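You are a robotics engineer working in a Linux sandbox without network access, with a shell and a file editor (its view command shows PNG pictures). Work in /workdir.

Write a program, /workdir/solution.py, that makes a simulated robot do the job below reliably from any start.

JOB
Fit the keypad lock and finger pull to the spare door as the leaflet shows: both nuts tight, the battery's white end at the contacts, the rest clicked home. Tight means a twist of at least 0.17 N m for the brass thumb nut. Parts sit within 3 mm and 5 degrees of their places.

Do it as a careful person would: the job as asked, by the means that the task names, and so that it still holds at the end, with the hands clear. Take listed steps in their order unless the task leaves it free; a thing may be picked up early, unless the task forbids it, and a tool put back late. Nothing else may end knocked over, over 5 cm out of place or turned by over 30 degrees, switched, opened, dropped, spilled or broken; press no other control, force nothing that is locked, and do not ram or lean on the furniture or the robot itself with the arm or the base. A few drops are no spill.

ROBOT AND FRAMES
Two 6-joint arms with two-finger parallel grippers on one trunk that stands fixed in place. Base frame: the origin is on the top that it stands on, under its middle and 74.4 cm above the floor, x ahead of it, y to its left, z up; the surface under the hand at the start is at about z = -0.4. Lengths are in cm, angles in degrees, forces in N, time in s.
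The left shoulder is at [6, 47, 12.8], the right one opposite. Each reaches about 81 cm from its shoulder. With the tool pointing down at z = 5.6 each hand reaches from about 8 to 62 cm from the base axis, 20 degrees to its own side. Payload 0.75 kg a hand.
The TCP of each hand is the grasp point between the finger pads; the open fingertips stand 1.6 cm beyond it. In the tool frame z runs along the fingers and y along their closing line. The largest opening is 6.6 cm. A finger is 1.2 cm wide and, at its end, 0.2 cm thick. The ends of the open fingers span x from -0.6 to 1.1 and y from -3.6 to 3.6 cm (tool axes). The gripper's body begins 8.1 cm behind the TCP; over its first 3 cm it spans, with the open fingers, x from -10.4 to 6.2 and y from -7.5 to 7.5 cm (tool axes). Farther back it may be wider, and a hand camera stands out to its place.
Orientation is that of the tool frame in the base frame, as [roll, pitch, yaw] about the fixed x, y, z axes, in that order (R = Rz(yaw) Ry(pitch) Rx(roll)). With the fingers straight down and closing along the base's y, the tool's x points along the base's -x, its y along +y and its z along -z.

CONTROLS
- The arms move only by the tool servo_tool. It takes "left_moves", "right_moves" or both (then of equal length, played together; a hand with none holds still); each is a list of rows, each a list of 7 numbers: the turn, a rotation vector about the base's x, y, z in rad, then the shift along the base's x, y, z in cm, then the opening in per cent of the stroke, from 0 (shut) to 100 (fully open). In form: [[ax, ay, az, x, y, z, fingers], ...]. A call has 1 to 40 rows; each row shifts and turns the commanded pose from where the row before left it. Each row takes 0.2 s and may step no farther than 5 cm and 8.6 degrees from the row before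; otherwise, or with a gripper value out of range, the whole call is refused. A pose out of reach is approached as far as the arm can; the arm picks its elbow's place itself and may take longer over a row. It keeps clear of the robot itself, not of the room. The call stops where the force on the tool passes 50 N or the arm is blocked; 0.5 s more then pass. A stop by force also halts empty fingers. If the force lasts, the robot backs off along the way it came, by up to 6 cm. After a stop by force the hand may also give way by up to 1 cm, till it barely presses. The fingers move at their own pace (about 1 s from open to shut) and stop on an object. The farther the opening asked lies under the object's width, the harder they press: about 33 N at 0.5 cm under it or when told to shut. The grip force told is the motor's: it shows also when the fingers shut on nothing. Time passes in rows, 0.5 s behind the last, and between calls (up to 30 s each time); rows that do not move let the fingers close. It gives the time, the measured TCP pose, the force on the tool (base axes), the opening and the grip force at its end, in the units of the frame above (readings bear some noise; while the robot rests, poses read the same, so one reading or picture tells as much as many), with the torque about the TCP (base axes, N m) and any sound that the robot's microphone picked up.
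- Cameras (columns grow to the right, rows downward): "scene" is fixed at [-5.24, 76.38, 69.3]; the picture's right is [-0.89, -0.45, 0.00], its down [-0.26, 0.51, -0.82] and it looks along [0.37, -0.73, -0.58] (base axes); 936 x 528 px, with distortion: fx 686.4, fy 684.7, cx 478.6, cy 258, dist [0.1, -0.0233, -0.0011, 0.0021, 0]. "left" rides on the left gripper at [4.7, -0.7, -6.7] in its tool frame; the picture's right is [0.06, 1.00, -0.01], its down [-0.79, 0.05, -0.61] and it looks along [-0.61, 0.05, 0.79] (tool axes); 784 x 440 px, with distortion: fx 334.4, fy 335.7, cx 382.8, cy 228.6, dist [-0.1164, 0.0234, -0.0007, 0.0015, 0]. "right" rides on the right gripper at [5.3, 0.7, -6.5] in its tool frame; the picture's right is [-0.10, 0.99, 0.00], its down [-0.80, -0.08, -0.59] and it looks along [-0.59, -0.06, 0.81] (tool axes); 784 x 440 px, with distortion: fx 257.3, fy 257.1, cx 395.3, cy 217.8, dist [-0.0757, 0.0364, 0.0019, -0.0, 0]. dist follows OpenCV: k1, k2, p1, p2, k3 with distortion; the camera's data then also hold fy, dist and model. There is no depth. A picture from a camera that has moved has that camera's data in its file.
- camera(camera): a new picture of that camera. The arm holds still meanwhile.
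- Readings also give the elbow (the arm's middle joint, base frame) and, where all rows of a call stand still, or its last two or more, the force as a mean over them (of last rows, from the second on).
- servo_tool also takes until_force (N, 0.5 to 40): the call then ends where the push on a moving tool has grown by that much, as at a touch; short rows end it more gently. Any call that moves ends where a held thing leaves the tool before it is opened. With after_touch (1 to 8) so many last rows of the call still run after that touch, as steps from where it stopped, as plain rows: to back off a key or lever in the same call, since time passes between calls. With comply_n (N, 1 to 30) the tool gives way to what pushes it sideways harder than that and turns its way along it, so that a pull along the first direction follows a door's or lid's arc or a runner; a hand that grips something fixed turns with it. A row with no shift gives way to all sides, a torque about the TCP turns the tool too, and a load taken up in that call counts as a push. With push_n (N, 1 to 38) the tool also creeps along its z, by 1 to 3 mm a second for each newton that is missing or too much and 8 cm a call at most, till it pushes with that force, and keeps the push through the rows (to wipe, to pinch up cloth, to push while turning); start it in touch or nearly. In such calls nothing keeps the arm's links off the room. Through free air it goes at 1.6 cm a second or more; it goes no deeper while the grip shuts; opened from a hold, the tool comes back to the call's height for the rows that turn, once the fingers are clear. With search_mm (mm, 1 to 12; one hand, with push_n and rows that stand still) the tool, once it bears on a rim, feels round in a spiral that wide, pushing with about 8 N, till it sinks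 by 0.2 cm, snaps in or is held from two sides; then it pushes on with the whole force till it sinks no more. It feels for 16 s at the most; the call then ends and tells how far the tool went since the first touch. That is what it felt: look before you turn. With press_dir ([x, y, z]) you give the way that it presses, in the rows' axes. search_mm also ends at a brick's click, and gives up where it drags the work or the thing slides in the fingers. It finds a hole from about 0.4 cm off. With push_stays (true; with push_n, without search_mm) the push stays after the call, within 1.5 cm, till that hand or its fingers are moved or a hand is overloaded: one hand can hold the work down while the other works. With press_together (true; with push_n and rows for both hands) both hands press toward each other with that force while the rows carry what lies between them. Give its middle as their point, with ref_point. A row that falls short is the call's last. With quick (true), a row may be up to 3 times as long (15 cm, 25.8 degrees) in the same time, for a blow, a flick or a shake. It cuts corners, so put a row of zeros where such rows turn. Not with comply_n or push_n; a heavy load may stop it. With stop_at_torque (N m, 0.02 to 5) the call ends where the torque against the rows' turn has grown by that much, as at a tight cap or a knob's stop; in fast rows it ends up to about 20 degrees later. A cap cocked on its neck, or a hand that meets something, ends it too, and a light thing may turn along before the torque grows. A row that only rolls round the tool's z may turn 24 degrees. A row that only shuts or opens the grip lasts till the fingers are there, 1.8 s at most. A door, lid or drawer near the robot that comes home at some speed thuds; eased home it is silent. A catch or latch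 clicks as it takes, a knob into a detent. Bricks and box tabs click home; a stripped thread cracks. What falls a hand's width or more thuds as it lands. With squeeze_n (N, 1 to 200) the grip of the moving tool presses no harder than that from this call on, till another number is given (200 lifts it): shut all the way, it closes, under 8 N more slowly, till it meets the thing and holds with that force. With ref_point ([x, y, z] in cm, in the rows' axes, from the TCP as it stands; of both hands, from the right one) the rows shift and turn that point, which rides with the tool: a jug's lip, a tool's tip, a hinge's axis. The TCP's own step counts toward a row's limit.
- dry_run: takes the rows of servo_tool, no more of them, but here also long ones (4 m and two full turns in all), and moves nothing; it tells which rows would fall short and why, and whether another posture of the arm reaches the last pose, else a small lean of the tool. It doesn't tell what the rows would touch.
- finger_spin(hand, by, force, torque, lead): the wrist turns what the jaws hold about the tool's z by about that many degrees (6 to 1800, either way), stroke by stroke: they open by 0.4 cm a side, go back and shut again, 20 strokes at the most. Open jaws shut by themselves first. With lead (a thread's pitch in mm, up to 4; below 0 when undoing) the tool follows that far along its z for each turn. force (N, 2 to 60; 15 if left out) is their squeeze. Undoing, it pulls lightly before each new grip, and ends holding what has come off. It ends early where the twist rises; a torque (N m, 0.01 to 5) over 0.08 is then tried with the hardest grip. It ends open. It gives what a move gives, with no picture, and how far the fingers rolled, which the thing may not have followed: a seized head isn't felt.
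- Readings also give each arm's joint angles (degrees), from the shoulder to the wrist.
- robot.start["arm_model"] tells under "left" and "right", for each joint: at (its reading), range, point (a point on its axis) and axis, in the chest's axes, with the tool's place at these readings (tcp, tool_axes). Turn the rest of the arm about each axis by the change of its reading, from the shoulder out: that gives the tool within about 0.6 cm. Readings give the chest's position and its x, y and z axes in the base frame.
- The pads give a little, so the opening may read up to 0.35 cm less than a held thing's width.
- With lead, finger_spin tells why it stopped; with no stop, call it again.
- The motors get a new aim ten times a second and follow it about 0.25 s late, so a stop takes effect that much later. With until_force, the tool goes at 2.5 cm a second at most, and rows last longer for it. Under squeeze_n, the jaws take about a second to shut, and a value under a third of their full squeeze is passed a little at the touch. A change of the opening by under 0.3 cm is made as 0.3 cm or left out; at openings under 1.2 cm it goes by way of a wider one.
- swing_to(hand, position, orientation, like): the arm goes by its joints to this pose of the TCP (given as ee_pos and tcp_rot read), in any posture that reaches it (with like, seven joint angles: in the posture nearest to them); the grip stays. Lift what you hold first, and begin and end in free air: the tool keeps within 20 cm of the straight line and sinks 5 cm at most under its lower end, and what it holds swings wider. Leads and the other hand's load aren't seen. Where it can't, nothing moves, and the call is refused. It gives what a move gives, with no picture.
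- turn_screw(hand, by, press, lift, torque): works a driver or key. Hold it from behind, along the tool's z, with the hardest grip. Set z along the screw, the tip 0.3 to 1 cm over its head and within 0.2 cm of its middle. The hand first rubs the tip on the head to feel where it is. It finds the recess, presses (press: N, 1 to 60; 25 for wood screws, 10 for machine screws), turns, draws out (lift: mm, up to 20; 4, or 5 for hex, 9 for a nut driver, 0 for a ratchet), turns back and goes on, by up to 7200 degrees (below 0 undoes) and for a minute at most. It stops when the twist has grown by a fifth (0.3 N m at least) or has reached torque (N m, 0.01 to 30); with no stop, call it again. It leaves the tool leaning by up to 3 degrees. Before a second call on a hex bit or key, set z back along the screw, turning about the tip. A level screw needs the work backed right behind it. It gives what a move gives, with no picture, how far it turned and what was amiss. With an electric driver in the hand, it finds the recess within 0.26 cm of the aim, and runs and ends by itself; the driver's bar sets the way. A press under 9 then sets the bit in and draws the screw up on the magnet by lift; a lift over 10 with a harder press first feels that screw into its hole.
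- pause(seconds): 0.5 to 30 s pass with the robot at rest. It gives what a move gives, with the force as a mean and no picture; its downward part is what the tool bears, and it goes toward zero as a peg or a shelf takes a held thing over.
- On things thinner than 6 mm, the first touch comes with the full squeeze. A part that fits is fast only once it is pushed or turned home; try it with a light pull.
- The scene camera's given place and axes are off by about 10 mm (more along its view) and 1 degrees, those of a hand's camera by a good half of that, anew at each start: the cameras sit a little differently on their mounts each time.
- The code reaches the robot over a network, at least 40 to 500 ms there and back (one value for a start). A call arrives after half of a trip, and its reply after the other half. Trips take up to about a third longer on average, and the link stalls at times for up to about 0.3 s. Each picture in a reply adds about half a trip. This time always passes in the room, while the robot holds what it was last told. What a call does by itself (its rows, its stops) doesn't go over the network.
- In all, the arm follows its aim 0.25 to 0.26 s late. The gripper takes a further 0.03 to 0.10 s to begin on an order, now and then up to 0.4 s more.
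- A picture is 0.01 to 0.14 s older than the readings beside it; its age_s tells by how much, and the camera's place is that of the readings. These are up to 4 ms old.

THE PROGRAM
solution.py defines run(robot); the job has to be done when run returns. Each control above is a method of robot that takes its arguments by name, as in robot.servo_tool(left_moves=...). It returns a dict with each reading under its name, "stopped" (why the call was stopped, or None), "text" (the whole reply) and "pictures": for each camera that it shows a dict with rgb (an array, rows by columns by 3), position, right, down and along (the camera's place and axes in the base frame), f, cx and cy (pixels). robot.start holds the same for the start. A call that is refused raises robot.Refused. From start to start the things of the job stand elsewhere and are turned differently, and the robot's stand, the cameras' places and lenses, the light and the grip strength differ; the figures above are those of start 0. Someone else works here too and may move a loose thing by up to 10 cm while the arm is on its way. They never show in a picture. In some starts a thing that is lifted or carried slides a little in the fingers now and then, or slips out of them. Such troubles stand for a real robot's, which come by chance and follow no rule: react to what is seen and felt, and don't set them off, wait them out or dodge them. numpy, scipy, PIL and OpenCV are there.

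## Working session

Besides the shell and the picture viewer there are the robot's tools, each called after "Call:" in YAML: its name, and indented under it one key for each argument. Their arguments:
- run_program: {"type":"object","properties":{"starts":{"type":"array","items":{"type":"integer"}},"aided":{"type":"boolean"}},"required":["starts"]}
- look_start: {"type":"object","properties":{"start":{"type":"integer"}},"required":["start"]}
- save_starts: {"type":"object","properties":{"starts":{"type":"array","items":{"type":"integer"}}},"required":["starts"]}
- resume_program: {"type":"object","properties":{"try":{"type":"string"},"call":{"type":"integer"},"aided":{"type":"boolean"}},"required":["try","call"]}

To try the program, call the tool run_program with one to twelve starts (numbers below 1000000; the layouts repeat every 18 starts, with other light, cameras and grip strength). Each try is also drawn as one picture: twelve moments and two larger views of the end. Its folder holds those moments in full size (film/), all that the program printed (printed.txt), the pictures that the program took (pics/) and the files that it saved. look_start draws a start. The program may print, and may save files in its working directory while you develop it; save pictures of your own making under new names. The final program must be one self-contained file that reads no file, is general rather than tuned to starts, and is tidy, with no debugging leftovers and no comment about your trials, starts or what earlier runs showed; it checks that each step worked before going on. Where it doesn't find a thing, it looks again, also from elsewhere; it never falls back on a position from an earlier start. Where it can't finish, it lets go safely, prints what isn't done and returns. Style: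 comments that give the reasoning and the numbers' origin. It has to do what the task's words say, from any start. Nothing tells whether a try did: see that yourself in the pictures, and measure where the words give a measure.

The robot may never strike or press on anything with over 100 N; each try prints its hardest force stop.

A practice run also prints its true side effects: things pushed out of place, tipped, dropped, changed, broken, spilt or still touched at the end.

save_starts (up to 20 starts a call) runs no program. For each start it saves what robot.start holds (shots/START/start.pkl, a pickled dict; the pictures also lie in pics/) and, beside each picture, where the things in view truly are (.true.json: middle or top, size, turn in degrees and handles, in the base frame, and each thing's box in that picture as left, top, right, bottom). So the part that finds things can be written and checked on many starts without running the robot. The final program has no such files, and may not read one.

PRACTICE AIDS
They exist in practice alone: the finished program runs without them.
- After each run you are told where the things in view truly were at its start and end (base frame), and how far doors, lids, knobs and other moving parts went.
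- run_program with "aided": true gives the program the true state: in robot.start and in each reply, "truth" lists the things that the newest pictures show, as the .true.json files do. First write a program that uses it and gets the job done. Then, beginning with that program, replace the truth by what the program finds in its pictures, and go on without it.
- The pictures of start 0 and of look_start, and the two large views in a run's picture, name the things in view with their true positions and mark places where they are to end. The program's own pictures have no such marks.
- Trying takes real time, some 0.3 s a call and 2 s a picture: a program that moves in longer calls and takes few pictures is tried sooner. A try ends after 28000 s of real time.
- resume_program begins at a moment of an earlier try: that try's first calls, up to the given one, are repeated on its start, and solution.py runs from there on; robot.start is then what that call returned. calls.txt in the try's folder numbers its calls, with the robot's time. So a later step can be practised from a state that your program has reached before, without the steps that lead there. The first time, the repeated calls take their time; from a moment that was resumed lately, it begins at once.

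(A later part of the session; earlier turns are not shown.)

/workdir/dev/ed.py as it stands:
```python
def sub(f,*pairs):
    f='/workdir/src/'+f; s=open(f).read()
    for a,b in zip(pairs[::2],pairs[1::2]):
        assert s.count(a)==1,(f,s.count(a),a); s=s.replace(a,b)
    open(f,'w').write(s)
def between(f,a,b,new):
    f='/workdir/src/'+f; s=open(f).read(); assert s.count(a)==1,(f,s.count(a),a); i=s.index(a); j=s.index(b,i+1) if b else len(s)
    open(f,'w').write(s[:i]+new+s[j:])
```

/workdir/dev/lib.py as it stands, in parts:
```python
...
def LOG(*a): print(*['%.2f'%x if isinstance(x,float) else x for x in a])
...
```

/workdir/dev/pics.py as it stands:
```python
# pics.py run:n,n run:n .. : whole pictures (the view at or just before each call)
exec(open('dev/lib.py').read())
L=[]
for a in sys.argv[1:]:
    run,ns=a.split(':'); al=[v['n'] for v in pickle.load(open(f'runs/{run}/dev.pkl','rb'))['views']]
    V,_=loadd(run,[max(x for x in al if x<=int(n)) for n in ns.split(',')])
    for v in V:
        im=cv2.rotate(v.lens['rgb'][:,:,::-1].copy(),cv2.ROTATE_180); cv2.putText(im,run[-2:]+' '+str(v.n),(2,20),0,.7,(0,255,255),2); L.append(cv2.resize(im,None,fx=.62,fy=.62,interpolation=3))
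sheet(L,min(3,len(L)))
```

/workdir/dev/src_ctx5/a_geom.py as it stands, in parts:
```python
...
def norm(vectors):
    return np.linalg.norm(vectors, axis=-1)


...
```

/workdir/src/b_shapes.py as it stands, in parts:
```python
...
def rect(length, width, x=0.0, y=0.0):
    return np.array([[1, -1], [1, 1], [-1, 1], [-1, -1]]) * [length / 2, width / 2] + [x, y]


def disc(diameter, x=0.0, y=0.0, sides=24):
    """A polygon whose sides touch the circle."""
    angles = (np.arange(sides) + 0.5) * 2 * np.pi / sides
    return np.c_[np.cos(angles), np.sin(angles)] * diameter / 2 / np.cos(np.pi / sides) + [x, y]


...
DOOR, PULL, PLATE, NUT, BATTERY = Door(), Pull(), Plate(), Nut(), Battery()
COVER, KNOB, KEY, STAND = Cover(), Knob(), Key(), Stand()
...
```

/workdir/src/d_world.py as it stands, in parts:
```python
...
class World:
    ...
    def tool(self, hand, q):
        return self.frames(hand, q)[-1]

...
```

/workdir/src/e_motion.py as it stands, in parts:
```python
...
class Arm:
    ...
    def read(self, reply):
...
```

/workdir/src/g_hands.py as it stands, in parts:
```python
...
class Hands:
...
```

View /workdir/dev/m.jpg

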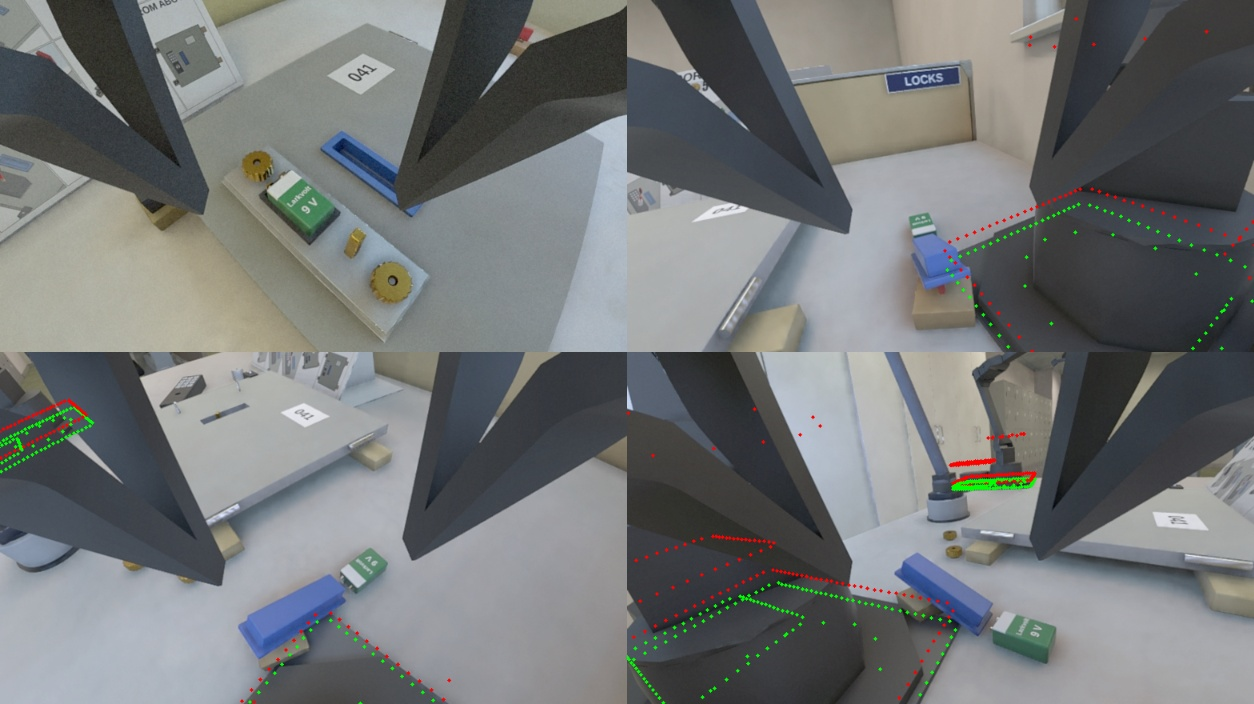

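```bash
cd /workdir && python - <<'E'
exec(open('dev/ed.py').read())
between('f_plan.py','for _y in (47, -47):','# One finger','''ROBOT_SOLIDS += [solid for y in (47, -47) for solid in (
    (disc(20.5, 6, y, 8), -2, 1.5), (rect(20, 20.5, -4, y), -2, 1.5),
    (disc(14, 6, y, 12), 0, 18), (rect(16, 12, -8, y), 0, 9))]
''')
E
cat > dev/drop.py <<'E'
# practice only: lets parts fall during a carry
_rng=[None]; _seen={}
_travel=Hands.travel; _send=Arm.send
def _t(self,arm,tool):
    if _rng[0] is None: _rng[0]=np.random.default_rng(int(abs(arm.q).sum()*1e4)+SEED)
    arm.drop=False
    if arm.held and norm((arm.tool-tool)[:2,3])>6 and arm.held not in _seen:
        _seen[arm.held]=1; arm.drop=_rng[0].random()<PDROP.get(arm.held,0)
    try: _travel(self,arm,tool)
    finally: arm.drop=False
def _s(self,poses,**o):
    if getattr(self,'drop',False) and norm((poses[0]-poses[-1])[:2,3])>5:
        self.drop=False; k=int(_rng[0].integers(2,len(poses)+1)); _send(self,poses[:k]); LOG('DROP',self.held.name,(self.tool@self.grip)[:3,3])
        self.robot.servo_tool(**{self.hand+'_moves':[[0]*6+[min(100,(self.width+.5)/6.6*100)]]*5})
        return _send(self,[self.reading]*3)
    return _send(self,poses,**o)
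Hands.travel=_t; Arm.send=_s
SEED=1; PDROP={s:.4 for s in (PULL,PLATE,NUT,BATTERY,COVER,KNOB,KEY,STAND)}
E
python dev/build.py dev/drop.py
```

```text
(no output)
```

Call:
run_program:
  starts: [18,24,27,34,35,37,39,40,41,43,44,46]
  aided: true

```text
start 18: the program ran to its end; ended at 633 s after 269 calls; force stops 0; side effects: none; picture: runs/029_start18/film.png
truly, at the start (base frame, cm): lock plate middle [16.9, 31.3, 1.8], turned -61.0 degrees; blue finger pull middle [64.1, -20.5, 0.6], turned -114.0 degrees; brass thumb nut middle [43.7, -30.6, 0.3], turned -1.0 degrees; brass thumb nut middle [33.1, 27.3, 0.3], turned -107.0 degrees; green block battery middle [33.2, -35.2, 0.5], turned -122.0 degrees; keypad cover middle [2.9, 12.4, 1.2], turned 103.0 degrees; silver lock knob middle [21.4, -27.4, 0.9], turned -69.0 degrees; red master key middle [45.3, -37.5, 2.3], turned -72.0 degrees; keypad lock leaflet middle [58.6, 32.5, 13.1], turned -75.0 degrees; key stand middle [45.3, -37.5, 0.5], turned -67.0 degrees
truly, at the end (base frame, cm): lock plate middle [16.9, 31.3, 1.8], turned -61.0 degrees; blue finger pull middle [58.3, -6.0, 2.9], turned 104.0 degrees; brass thumb nut middle [43.7, -30.6, 0.3], turned -1.0 degrees; brass thumb nut middle [33.1, 27.3, 0.3], turned -107.0 degrees; green block battery middle [33.2, -35.2, 0.5], turned -122.0 degrees; keypad cover middle [2.9, 12.4, 1.2], turned 103.0 degrees; silver lock knob middle [21.4, -27.4, 0.9], turned -69.0 degrees; red master key middle [45.3, -37.5, 2.3], turned -72.0 degrees; key stand middle [45.3, -37.5, 0.5], turned -67.0 degrees; keypad lock leaflet middle [58.6, 32.5, 13.1], turned -75.0 degrees
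Trying again: the right arm was stopped: stopped in row 1 (right hand): the arm was blocked; the commanded pose is now the measured one.
Trying again: the finger pull is not under the hand.
Trying again: the finger pull has slipped.
Trying again: the right arm was stopped: out of reach.
Trying again: the right arm was stopped on its way.
Trying again: the right arm was stopped: out of reach.
Trying again: the right arm was stopped on its way.
Trying again: the right arm was stopped on its way.
Stopping: the right arm was stopped on its way.
Not done: finger pull, lock plate, near nut, far nut, battery, keypad cover, knob, key, key stand back in its place.

start 24: the program ran to its end; ended at 1408 s after 775 calls; force stops 0; side effects: none; picture: runs/029_start24/film.png
truly, at the start (base frame, cm): lock plate middle [35.5, 7.6, 1.5], turned 130.0 degrees; blue finger pull middle [35.5, -50.4, 0.3], turned -7.0 degrees; brass thumb nut middle [4.6, -18.4, 0.0], turned 93.0 degrees; brass thumb nut middle [15.5, -29.5, 0.0], turned 38.0 degrees; green block battery middle [55.1, 12.1, 0.2], turned 16.0 degrees; keypad cover middle [40.5, 27.6, 0.9], turned 26.0 degrees; silver lock knob middle [20.0, -45.3, 0.6], turned -48.0 degrees; red master key middle [28.8, -40.3, 2.0], turned 90.0 degrees; key stand middle [28.8, -40.3, 0.2], turned -90.0 degrees; keypad lock leaflet middle [67.8, -2.3, 12.8], turned -100.0 degrees
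truly, at the end (base frame, cm): lock plate middle [37.1, 0.8, 5.3], turned -98.0 degrees; blue finger pull middle [35.9, -6.7, 2.6], turned 82.0 degrees; brass thumb nut middle [43.5, -0.2, 4.8], turned 69.0 degrees; brass thumb nut middle [30.4, 1.6, 4.8], turned 124.0 degrees; green block battery middle [48.7, 17.6, 0.2], turned 25.0 degrees; keypad cover middle [40.5, 27.6, 0.9], turned 26.0 degrees; silver lock knob middle [20.0, -45.3, 0.6], turned -48.0 degrees; red master key middle [28.8, -40.3, 2.0], turned 90.0 degrees; key stand middle [28.8, -40.3, 0.2], turned -90.0 degrees
Trying again: the thumb nut has slipped.
Trying again: the battery has slipped.
Trying again: the left arm was stopped on its way.
Trying again: the left arm was stopped on its way.
Trying again: the left arm was stopped on its way.
Trying again: the left arm was stopped on its way.
Trying again: the left arm was stopped on its way.
Trying again: the left arm was stopped on its way.
Trying again: the left arm was stopped on its way.
Stopping: the left arm was stopped on its way.
Not done: battery, keypad cover, knob, key, key stand back in its place.

start 27: the program ran to its end; ended at 2142 s after 769 calls; force stops 0; side effects: none; picture: runs/029_start27/film.png
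truly, at the start (base frame, cm): lock plate middle [36.9, 7.3, 2.2], turned 155.0 degrees; blue finger pull middle [40.6, -43.1, 1.0], turned 153.0 degrees; brass thumb nut middle [58.1, 14.5, 0.7], turned -59.0 degrees; brass thumb nut middle [9.2, -26.3, 0.7], turned 114.0 degrees; green block battery middle [29.3, -29.1, 0.9], turned -30.0 degrees; keypad cover middle [27.9, 27.4, 1.5], turned -103.0 degrees; silver lock knob middle [19.2, -46.7, 1.2], turned 23.0 degrees; red master key middle [29.1, -40.3, 2.6], turned 121.0 degrees; key stand middle [29.1, -40.3, 0.9], turned -61.0 degrees
truly, at the end (base frame, cm): lock plate middle [36.9, 7.3, 2.2], turned 155.0 degrees; blue finger pull middle [37.9, -4.9, 3.3], turned 82.0 degrees; brass thumb nut middle [58.1, 14.5, 0.7], turned -59.0 degrees; brass thumb nut middle [9.2, -26.3, 0.7], turned 114.0 degrees; green block battery middle [29.3, -29.1, 0.9], turned -30.0 degrees; keypad cover middle [27.9, 27.4, 1.5], turned -103.0 degrees; silver lock knob middle [19.2, -46.7, 1.2], turned 23.0 degrees; red master key middle [29.1, -40.3, 2.6], turned 121.0 degrees; key stand middle [29.1, -40.3, 0.9], turned -61.0 degrees
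Trying again: the lock plate cannot be got from where it lies.
Trying again: the lock plate cannot be got from where it lies.
Trying again: the left arm was stopped on its way.
Trying again: the left arm was stopped on its way.
Trying again: the left arm was stopped on its way.
Trying again: the left arm was stopped on its way.
Stopping: the lock plate was not found.
Not done: lock plate, near nut, far nut, battery, keypad cover, knob, key, key stand back in its place.

start 34: the program ran to its end; ended at 2965 s after 1268 calls; force stops 2, the hardest at 57 N; side effects: none; picture: runs/029_start34/film.png
truly, at the start (base frame, cm): lock plate middle [39.1, 8.9, 2.0], turned -90.0 degrees; blue finger pull middle [57.4, -24.5, 0.8], turned -56.0 degrees; brass thumb nut middle [22.4, -17.3, 0.5], turned 134.0 degrees; brass thumb nut middle [23.8, -24.5, 0.5], turned -62.0 degrees; green block battery middle [49.4, 32.7, 0.7], turned 123.0 degrees; keypad cover middle [34.2, 33.5, 1.4], turned 110.0 degrees; silver lock knob middle [22.6, -35.3, 1.1], turned -129.0 degrees; red master key middle [38.7, -32.0, 2.5], turned 125.0 degrees; key stand middle [38.7, -32.0, 0.7], turned -55.0 degrees; keypad lock leaflet middle [67.0, 25.4, 12.7], turned -90.0 degrees
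truly, at the end (base frame, cm): lock plate middle [39.1, 9.3, 2.0], turned -90.0 degrees; blue finger pull middle [39.9, 8.9, 4.3], turned -90.0 degrees; brass thumb nut middle [22.4, -17.3, 0.5], turned 134.0 degrees; brass thumb nut middle [23.8, -24.5, 0.5], turned -62.0 degrees; green block battery middle [49.4, 32.7, 0.7], turned 123.0 degrees; keypad cover middle [34.2, 33.5, 1.4], turned 110.0 degrees; silver lock knob middle [22.6, -35.3, 1.1], turned -129.0 degrees; red master key middle [38.7, -32.0, 2.5], turned 125.0 degrees; key stand middle [38.7, -32.0, 0.7], turned -55.0 degrees
Trying again: the right arm was stopped on its way.
Trying again: the right arm was stopped on its way.
Trying again: the finger pull is not under the hand.
Trying again: the finger pull does not go into its seat.
Trying again: the finger pull is no longer where it was.
Trying again: the right arm was stopped: stopped in row 3 (right hand): the force on the tool passed its limit at 57 N (the readings are from after the stop); the commanded pose is now the measured one.
Trying again: the right arm was stopped on its way.
Stopping: the finger pull was not found.
Not done: finger pull, lock plate, near nut, far nut, battery, keypad cover, knob, key, key stand back in its place.

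start 35: the program ran to its end; ended at 4069 s after 2138 calls; force stops 0; side effects: none; picture: runs/029_start35/film.png
truly, at the start (base frame, cm): lock plate middle [20.5, 22.0, 2.2], turned -85.0 degrees; blue finger pull middle [49.2, -24.0, 1.0], turned 83.0 degrees; brass thumb nut middle [28.1, -29.1, 0.7], turned 39.0 degrees; brass thumb nut middle [21.4, -27.1, 0.7], turned -126.0 degrees; green block battery middle [33.3, 18.6, 0.9], turned -2.0 degrees; keypad cover middle [15.8, 35.2, 1.5], turned -63.0 degrees; silver lock knob middle [32.8, -25.0, 1.2], turned 148.0 degrees; red master key middle [41.8, -42.1, 2.6], turned 110.0 degrees; key stand middle [41.8, -42.1, 0.9], turned -70.0 degrees; keypad lock leaflet middle [59.5, 28.0, 13.0], turned -75.0 degrees
truly, at the end (base frame, cm): lock plate middle [31.2, 9.5, 6.0], turned -76.0 degrees; blue finger pull middle [32.9, 2.2, 3.3], turned 104.0 degrees; keypad cover middle [31.2, 9.5, 5.6], turned -76.0 degrees; silver lock knob middle [27.9, 8.7, 8.5], turned 103.0 degrees; red master key middle [27.9, 8.7, 10.6], turned 103.0 degrees; key stand middle [41.8, -42.2, 0.9], turned -160.0 degrees; keypad lock leaflet middle [60.3, 28.5, 13.0], turned -76.0 degrees
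Trying again: the finger pull has slipped.
Trying again: the lock plate has slipped.
Trying again: the lock plate is not under the hand.
Trying again: the lock plate is no longer where it was.
Trying again: the thumb nut has slipped.
Trying again: the left arm was stopped: stopped in row 4 (left hand): the arm was blocked (hand on something outside); the commanded pose is now the measured one.
Trying again: the left arm was stopped: stopped in row 3 (left hand): the arm was blocked (hand on something outside); the commanded pose is now the measured one.
Trying again: the left arm was stopped: stopped in row 3 (left hand): the arm was blocked (hand on something outside); the commanded pose is now the measured one.
Trying again: the battery has slipped.
Trying again: the key stand has slipped.
Trying again: the left arm was stopped: stopped in row 4 (left hand): the arm was blocked (hand on something outside); the commanded pose is now the measured one.
Trying again: there is no room to look at [68. 38.  8.].
Trying again: there is no room to look at [68. 38.  8.].
Trying again: the left arm was stopped on its way.
The lock and the pull are fitted.

start 37: the program ran to its end; ended at 2458 s after 1255 calls; force stops 0; side effects: none; picture: runs/029_start37/film.png
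truly, at the start (base frame, cm): lock plate middle [37.4, 15.1, 1.5], turned 105.0 degrees; blue finger pull middle [53.2, -31.8, 0.3], turned -78.0 degrees; brass thumb nut middle [9.6, -24.1, 0.0], turned 8.0 degrees; brass thumb nut middle [28.8, -26.9, 0.0], turned 20.0 degrees; green block battery middle [39.2, 26.5, 0.2], turned -137.0 degrees; keypad cover middle [8.2, 29.9, 0.9], turned 130.0 degrees; silver lock knob middle [14.4, -26.9, 0.6], turned -179.0 degrees; red master key middle [22.3, -43.3, 2.0], turned 77.0 degrees; key stand middle [22.3, -43.3, 0.2], turned -103.0 degrees; keypad lock leaflet middle [66.3, 22.7, 13.6], turned -91.0 degrees
truly, at the end (base frame, cm): lock plate middle [36.5, 7.2, 5.3], turned -91.0 degrees; blue finger pull middle [36.3, -0.4, 2.7], turned -91.0 degrees; keypad cover middle [36.5, 7.2, 5.0], turned -91.0 degrees; silver lock knob middle [28.0, 2.4, 4.7], turned 0.0 degrees; red master key middle [22.3, -43.3, 2.0], turned 77.0 degrees; key stand middle [22.3, -43.3, 0.2], turned -103.0 degrees
Trying again: the lock plate has slipped.
Trying again: the battery is not under the hand.
Trying again: the knob has slipped.
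Trying again: the fingers missed the knob.
Trying again: the knob could not be brought within reach.
Trying again: the knob is not under the hand.
Trying again: the knob is not under the hand.
Trying again: the knob is not under the hand.
Trying again: the knob is not under the hand.
Trying again: the knob is not under the hand.
Stopping: the knob is not under the hand.
Not done: knob, key, key stand back in its place.

start 39: the program ran to its end; ended at 1884 s after 1103 calls; force stops 0; side effects: none; picture: runs/029_start39/film.png
truly, at the start (base frame, cm): lock plate middle [30.3, 18.4, 1.4], turned -112.0 degrees; blue finger pull middle [36.1, -23.2, 0.2], turned 36.0 degrees; brass thumb nut middle [38.4, 29.9, -0.1], turned 31.0 degrees; brass thumb nut middle [20.6, -29.5, -0.1], turned -79.0 degrees; green block battery middle [12.3, -27.8, 0.1], turned 99.0 degrees; keypad cover middle [20.9, 30.9, 0.7], turned -100.0 degrees; silver lock knob middle [27.4, -23.2, 0.4], turned 105.0 degrees; red master key middle [22.5, -39.5, 1.8], turned 85.0 degrees; keypad lock leaflet middle [61.6, 16.9, 12.2], turned -88.0 degrees; key stand middle [22.5, -39.5, 0.1], turned -95.0 degrees
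truly, at the end (base frame, cm): lock plate middle [32.1, 12.1, 5.2], turned -90.0 degrees; blue finger pull middle [32.0, 4.6, 2.5], turned -91.0 degrees; keypad cover middle [32.1, 12.1, 4.8], turned -90.0 degrees; silver lock knob middle [28.7, 12.1, 7.6], turned 90.0 degrees; red master key middle [28.7, 12.1, 9.8], turned -91.0 degrees; key stand middle [22.6, -39.5, 0.1], turned 175.0 degrees; keypad lock leaflet middle [61.6, 16.9, 12.2], turned -88.0 degrees
Trying again: the thumb nut has slipped.
Trying again: the battery has slipped.
Trying again: the knob has slipped.
Trying again: the key stand has slipped.
Trying again: the key has slipped.
The lock and the pull are fitted.

start 40: the program ran to its end; ended at 2388 s after 1243 calls; force stops 9, the hardest at 71 N; side effects: none; picture: runs/029_start40/film.png
truly, at the start (base frame, cm): lock plate middle [3.3, 30.0, 1.3], turned 71.0 degrees; blue finger pull middle [33.8, -32.7, 0.1], turned -142.0 degrees; brass thumb nut middle [16.9, -26.1, -0.2], turned -14.0 degrees; brass thumb nut middle [33.4, -18.4, -0.2], turned -9.0 degrees; green block battery middle [42.5, 33.7, -0.1], turned -15.0 degrees; keypad cover middle [31.4, 49.0, 0.6], turned 30.0 degrees; silver lock knob middle [12.1, -12.8, 0.3], turned -113.0 degrees; red master key middle [20.8, -31.8, 1.7], turned 97.0 degrees; key stand middle [20.8, -31.8, 0.0], turned -83.0 degrees; keypad lock leaflet middle [60.2, 32.0, 11.8], turned -87.0 degrees
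truly, at the end (base frame, cm): lock plate middle [30.2, 14.5, 5.1], turned -84.0 degrees; blue finger pull middle [30.9, 7.1, 2.4], turned -84.0 degrees; keypad cover middle [30.2, 14.5, 4.7], turned -84.0 degrees; red master key middle [20.8, -31.2, 1.7], turned 98.0 degrees; key stand middle [20.8, -31.2, 0.0], turned -82.0 degrees; keypad lock leaflet middle [61.6, 32.6, 11.8], turned -84.0 degrees
Trying again: the lock plate has slipped.
Trying again: the key stand has slipped.
Trying again: the left arm was stopped: stopped in row 4 (left hand): the force on the tool passed its limit at 71 N (the readings are from after the stop); the commanded pose is now the measured one.
Trying again: the left arm was stopped on its way.
Trying again: the left arm was stopped: stopped in row 3 (left hand): the force on the tool passed its limit at 70 N (the readings are from after the stop); the commanded pose is now the measured one.
Trying again: the left arm was stopped on its way.
Trying again: the left arm was stopped: stopped in row 4 (left hand): the force on the tool passed its limit at 69 N (the readings are from after the stop); the commanded pose is now the measured one.
Trying again: the left arm was stopped on its way.
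Trying again: the left arm was stopped: stopped in row 4 (left hand): the force on the tool passed its limit at 68 N (the readings are from after the stop); the commanded pose is now the measured one.
Stopping: the left arm was stopped: stopped in row 4 (left hand): the force on the tool passed its limit at 68 N (the readings are from after the stop); the commanded pose is now the measured one.
Not done: key, key stand back in its place.

start 41: the program ran to its end; ended at 14318 s after 5711 calls; force stops 1, the hardest at 72 N; side effects: none; picture: runs/029_start41/film.png
truly, at the start (base frame, cm): lock plate middle [30.2, 33.4, 1.4], turned -141.0 degrees; blue finger pull middle [48.2, -17.2, 0.2], turned -115.0 degrees; brass thumb nut middle [17.9, -18.0, -0.1], turned 38.0 degrees; brass thumb nut middle [16.9, -8.5, -0.1], turned -40.0 degrees; green block battery middle [46.6, 35.1, 0.1], turned 117.0 degrees; keypad cover middle [30.0, 50.5, 0.8], turned 80.0 degrees; silver lock knob middle [37.5, -32.7, 0.5], turned -139.0 degrees; red master key middle [31.4, -27.0, 1.9], turned 102.0 degrees; key stand middle [31.4, -27.0, 0.1], turned -78.0 degrees; keypad lock leaflet middle [64.3, 29.7, 13.3], turned -85.0 degrees
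truly, at the end (base frame, cm): lock plate middle [30.2, 33.4, 1.4], turned -141.0 degrees; blue finger pull middle [25.9, 0.0, 4.0], turned -175.0 degrees; brass thumb nut middle [17.9, -18.0, -0.1], turned 38.0 degrees; brass thumb nut middle [16.9, -8.5, -0.1], turned -40.0 degrees; green block battery middle [46.6, 35.1, 0.1], turned 117.0 degrees; keypad cover middle [30.0, 50.5, 0.8], turned 80.0 degrees; silver lock knob middle [37.5, -32.7, 0.5], turned -139.0 degrees; red master key middle [31.4, -27.0, 1.9], turned 102.0 degrees; key stand middle [31.4, -27.0, 0.1], turned -78.0 degrees; keypad lock leaflet middle [67.6, 31.3, 13.3], turned -85.0 degrees
Trying again: the finger pull has slipped.
Trying again: the left arm was stopped on its way.
Trying again: the fingers missed the finger pull.
Trying again: the finger pull has slipped.
Trying again: the fingers missed the finger pull.
Trying again: the fingers missed the finger pull.
Trying again: the finger pull has slipped.
Trying again: the finger pull could not be brought within reach.
Stopping: the finger pull could not be brought within reach.
Not done: finger pull, lock plate, near nut, far nut, battery, keypad cover, knob, key, key stand back in its place.

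start 43: the program ran to its end; ended at 3506 s after 1757 calls; force stops 4, the hardest at 69 N; side effects: none; picture: runs/029_start43/film.png
truly, at the start (base frame, cm): lock plate middle [38.8, 14.2, 2.2], turned 41.0 degrees; blue finger pull middle [33.0, -32.0, 1.0], turned -144.0 degrees; brass thumb nut middle [4.6, -19.3, 0.7], turned -79.0 degrees; brass thumb nut middle [14.9, -33.7, 0.7], turned 77.0 degrees; green block battery middle [25.8, -41.9, 0.9], turned -27.0 degrees; keypad cover middle [33.3, 36.1, 1.6], turned -39.0 degrees; silver lock knob middle [46.3, 30.9, 1.3], turned 122.0 degrees; red master key middle [41.8, -43.0, 2.7], turned 92.0 degrees; keypad lock leaflet middle [65.1, 17.3, 13.2], turned -90.0 degrees; key stand middle [41.8, -43.0, 0.9], turned -88.0 degrees
truly, at the end (base frame, cm): lock plate middle [35.9, 3.1, 6.0], turned -92.0 degrees; blue finger pull middle [35.5, -4.4, 3.3], turned -92.0 degrees; keypad cover middle [35.9, 3.1, 5.7], turned -92.0 degrees; silver lock knob middle [23.6, -2.0, 5.4], turned -63.0 degrees; red master key middle [41.8, -43.0, 2.7], turned 92.0 degrees; key stand middle [41.8, -43.0, 0.9], turned -88.0 degrees
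Trying again: the thumb nut did not come tight.
Trying again: the battery has slipped.
Trying again: the knob has slipped.
Trying again: the fingers missed the knob.
Trying again: the fingers missed the knob.
Trying again: the knob is no longer where it was.
Trying again: the left arm was stopped: stopped in row 2 (left hand): the force on the tool passed its limit at 69 N (the readings are from after the stop); the commanded pose is now the measured one.
Trying again: the knob cannot be got from where it lies.
Trying again: the left arm was stopped: stopped in row 5 (left hand): the force on the tool passed its limit at 52 N (the readings are from after the stop); the commanded pose is now the measured one.
Trying again: the knob cannot be got from where it lies.
Stopping: the knob cannot be got from where it lies.
Not done: knob, key, key stand back in its place.

start 44: the program ran to its end; ended at 2512 s after 1030 calls; force stops 0; side effects: none; picture: runs/029_start44/film.png
truly, at the start (base frame, cm): lock plate middle [39.3, 25.0, 2.2], turned -101.0 degrees; blue finger pull middle [32.2, -25.1, 1.0], turned -91.0 degrees; brass thumb nut middle [2.2, -17.8, 0.7], turned 104.0 degrees; brass thumb nut middle [14.0, -25.9, 0.7], turned 22.0 degrees; green block battery middle [11.7, -15.0, 0.8], turned 0.0 degrees; keypad cover middle [19.9, 30.3, 1.5], turned -35.0 degrees; silver lock knob middle [51.0, 33.6, 1.2], turned 10.0 degrees; red master key middle [32.5, -40.7, 2.6], turned 91.0 degrees; keypad lock leaflet middle [70.5, 13.5, 13.6], turned -97.0 degrees; key stand middle [32.5, -40.7, 0.9], turned -94.0 degrees
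truly, at the end (base frame, cm): 
Trying again: the finger pull has slipped.
Trying again: the finger pull has slipped.
Trying again: the right arm was stopped on its way.
Trying again: the right arm was stopped on its way.
Trying again: the right arm was stopped on its way.
Trying again: the right arm was stopped on its way.
Trying again: the right arm was stopped on its way.
Trying again: the right arm was stopped on its way.
Stopping: the right arm was stopped on its way.
Not done: finger pull, lock plate, near nut, far nut, battery, keypad cover, knob, key, key stand back in its place.

start 46: the program ran to its end; ended at 3736 s after 1750 calls; force stops 0; side effects: none; picture: runs/029_start46/film.png
truly, at the start (base frame, cm): lock plate middle [27.5, 20.3, 1.5], turned -132.0 degrees; blue finger pull middle [39.8, -27.7, 0.3], turned 129.0 degrees; brass thumb nut middle [15.1, -14.8, 0.0], turned 157.0 degrees; brass thumb nut middle [27.2, -29.5, 0.0], turned -110.0 degrees; green block battery middle [42.1, 18.5, 0.2], turned 0.0 degrees; keypad cover middle [24.7, 33.6, 0.8], turned 79.0 degrees; silver lock knob middle [16.2, -0.2, 0.5], turned 119.0 degrees; red master key middle [34.1, -38.6, 1.9], turned 107.0 degrees; key stand middle [34.1, -38.6, 0.2], turned -73.0 degrees; keypad lock leaflet middle [62.2, 19.4, 12.5], turned -72.0 degrees
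truly, at the end (base frame, cm): lock plate middle [36.8, 8.3, 5.3], turned -87.0 degrees; blue finger pull middle [37.0, 0.7, 2.6], turned 92.0 degrees; keypad cover middle [36.8, 8.3, 4.9], turned -87.0 degrees; silver lock knob middle [33.4, 8.1, 7.8], turned 93.0 degrees; red master key middle [33.4, 8.1, 9.9], turned 92.0 degrees; key stand middle [34.3, -38.7, 0.2], turned -73.0 degrees
Trying again: the thumb nut has slipped.
Trying again: the fingers did not get round the thumb nut.
Trying again: the thumb nut did not come tight.
Trying again: the thumb nut did not come tight.
Trying again: the thumb nut did not come tight.
Trying again: the thumb nut did not come tight.
Trying again: the thumb nut did not come tight.
Trying again: the thumb nut did not come tight.
Trying again: the keypad cover has slipped.
Trying again: the key stand has slipped.
The lock and the pull are fitted.
```

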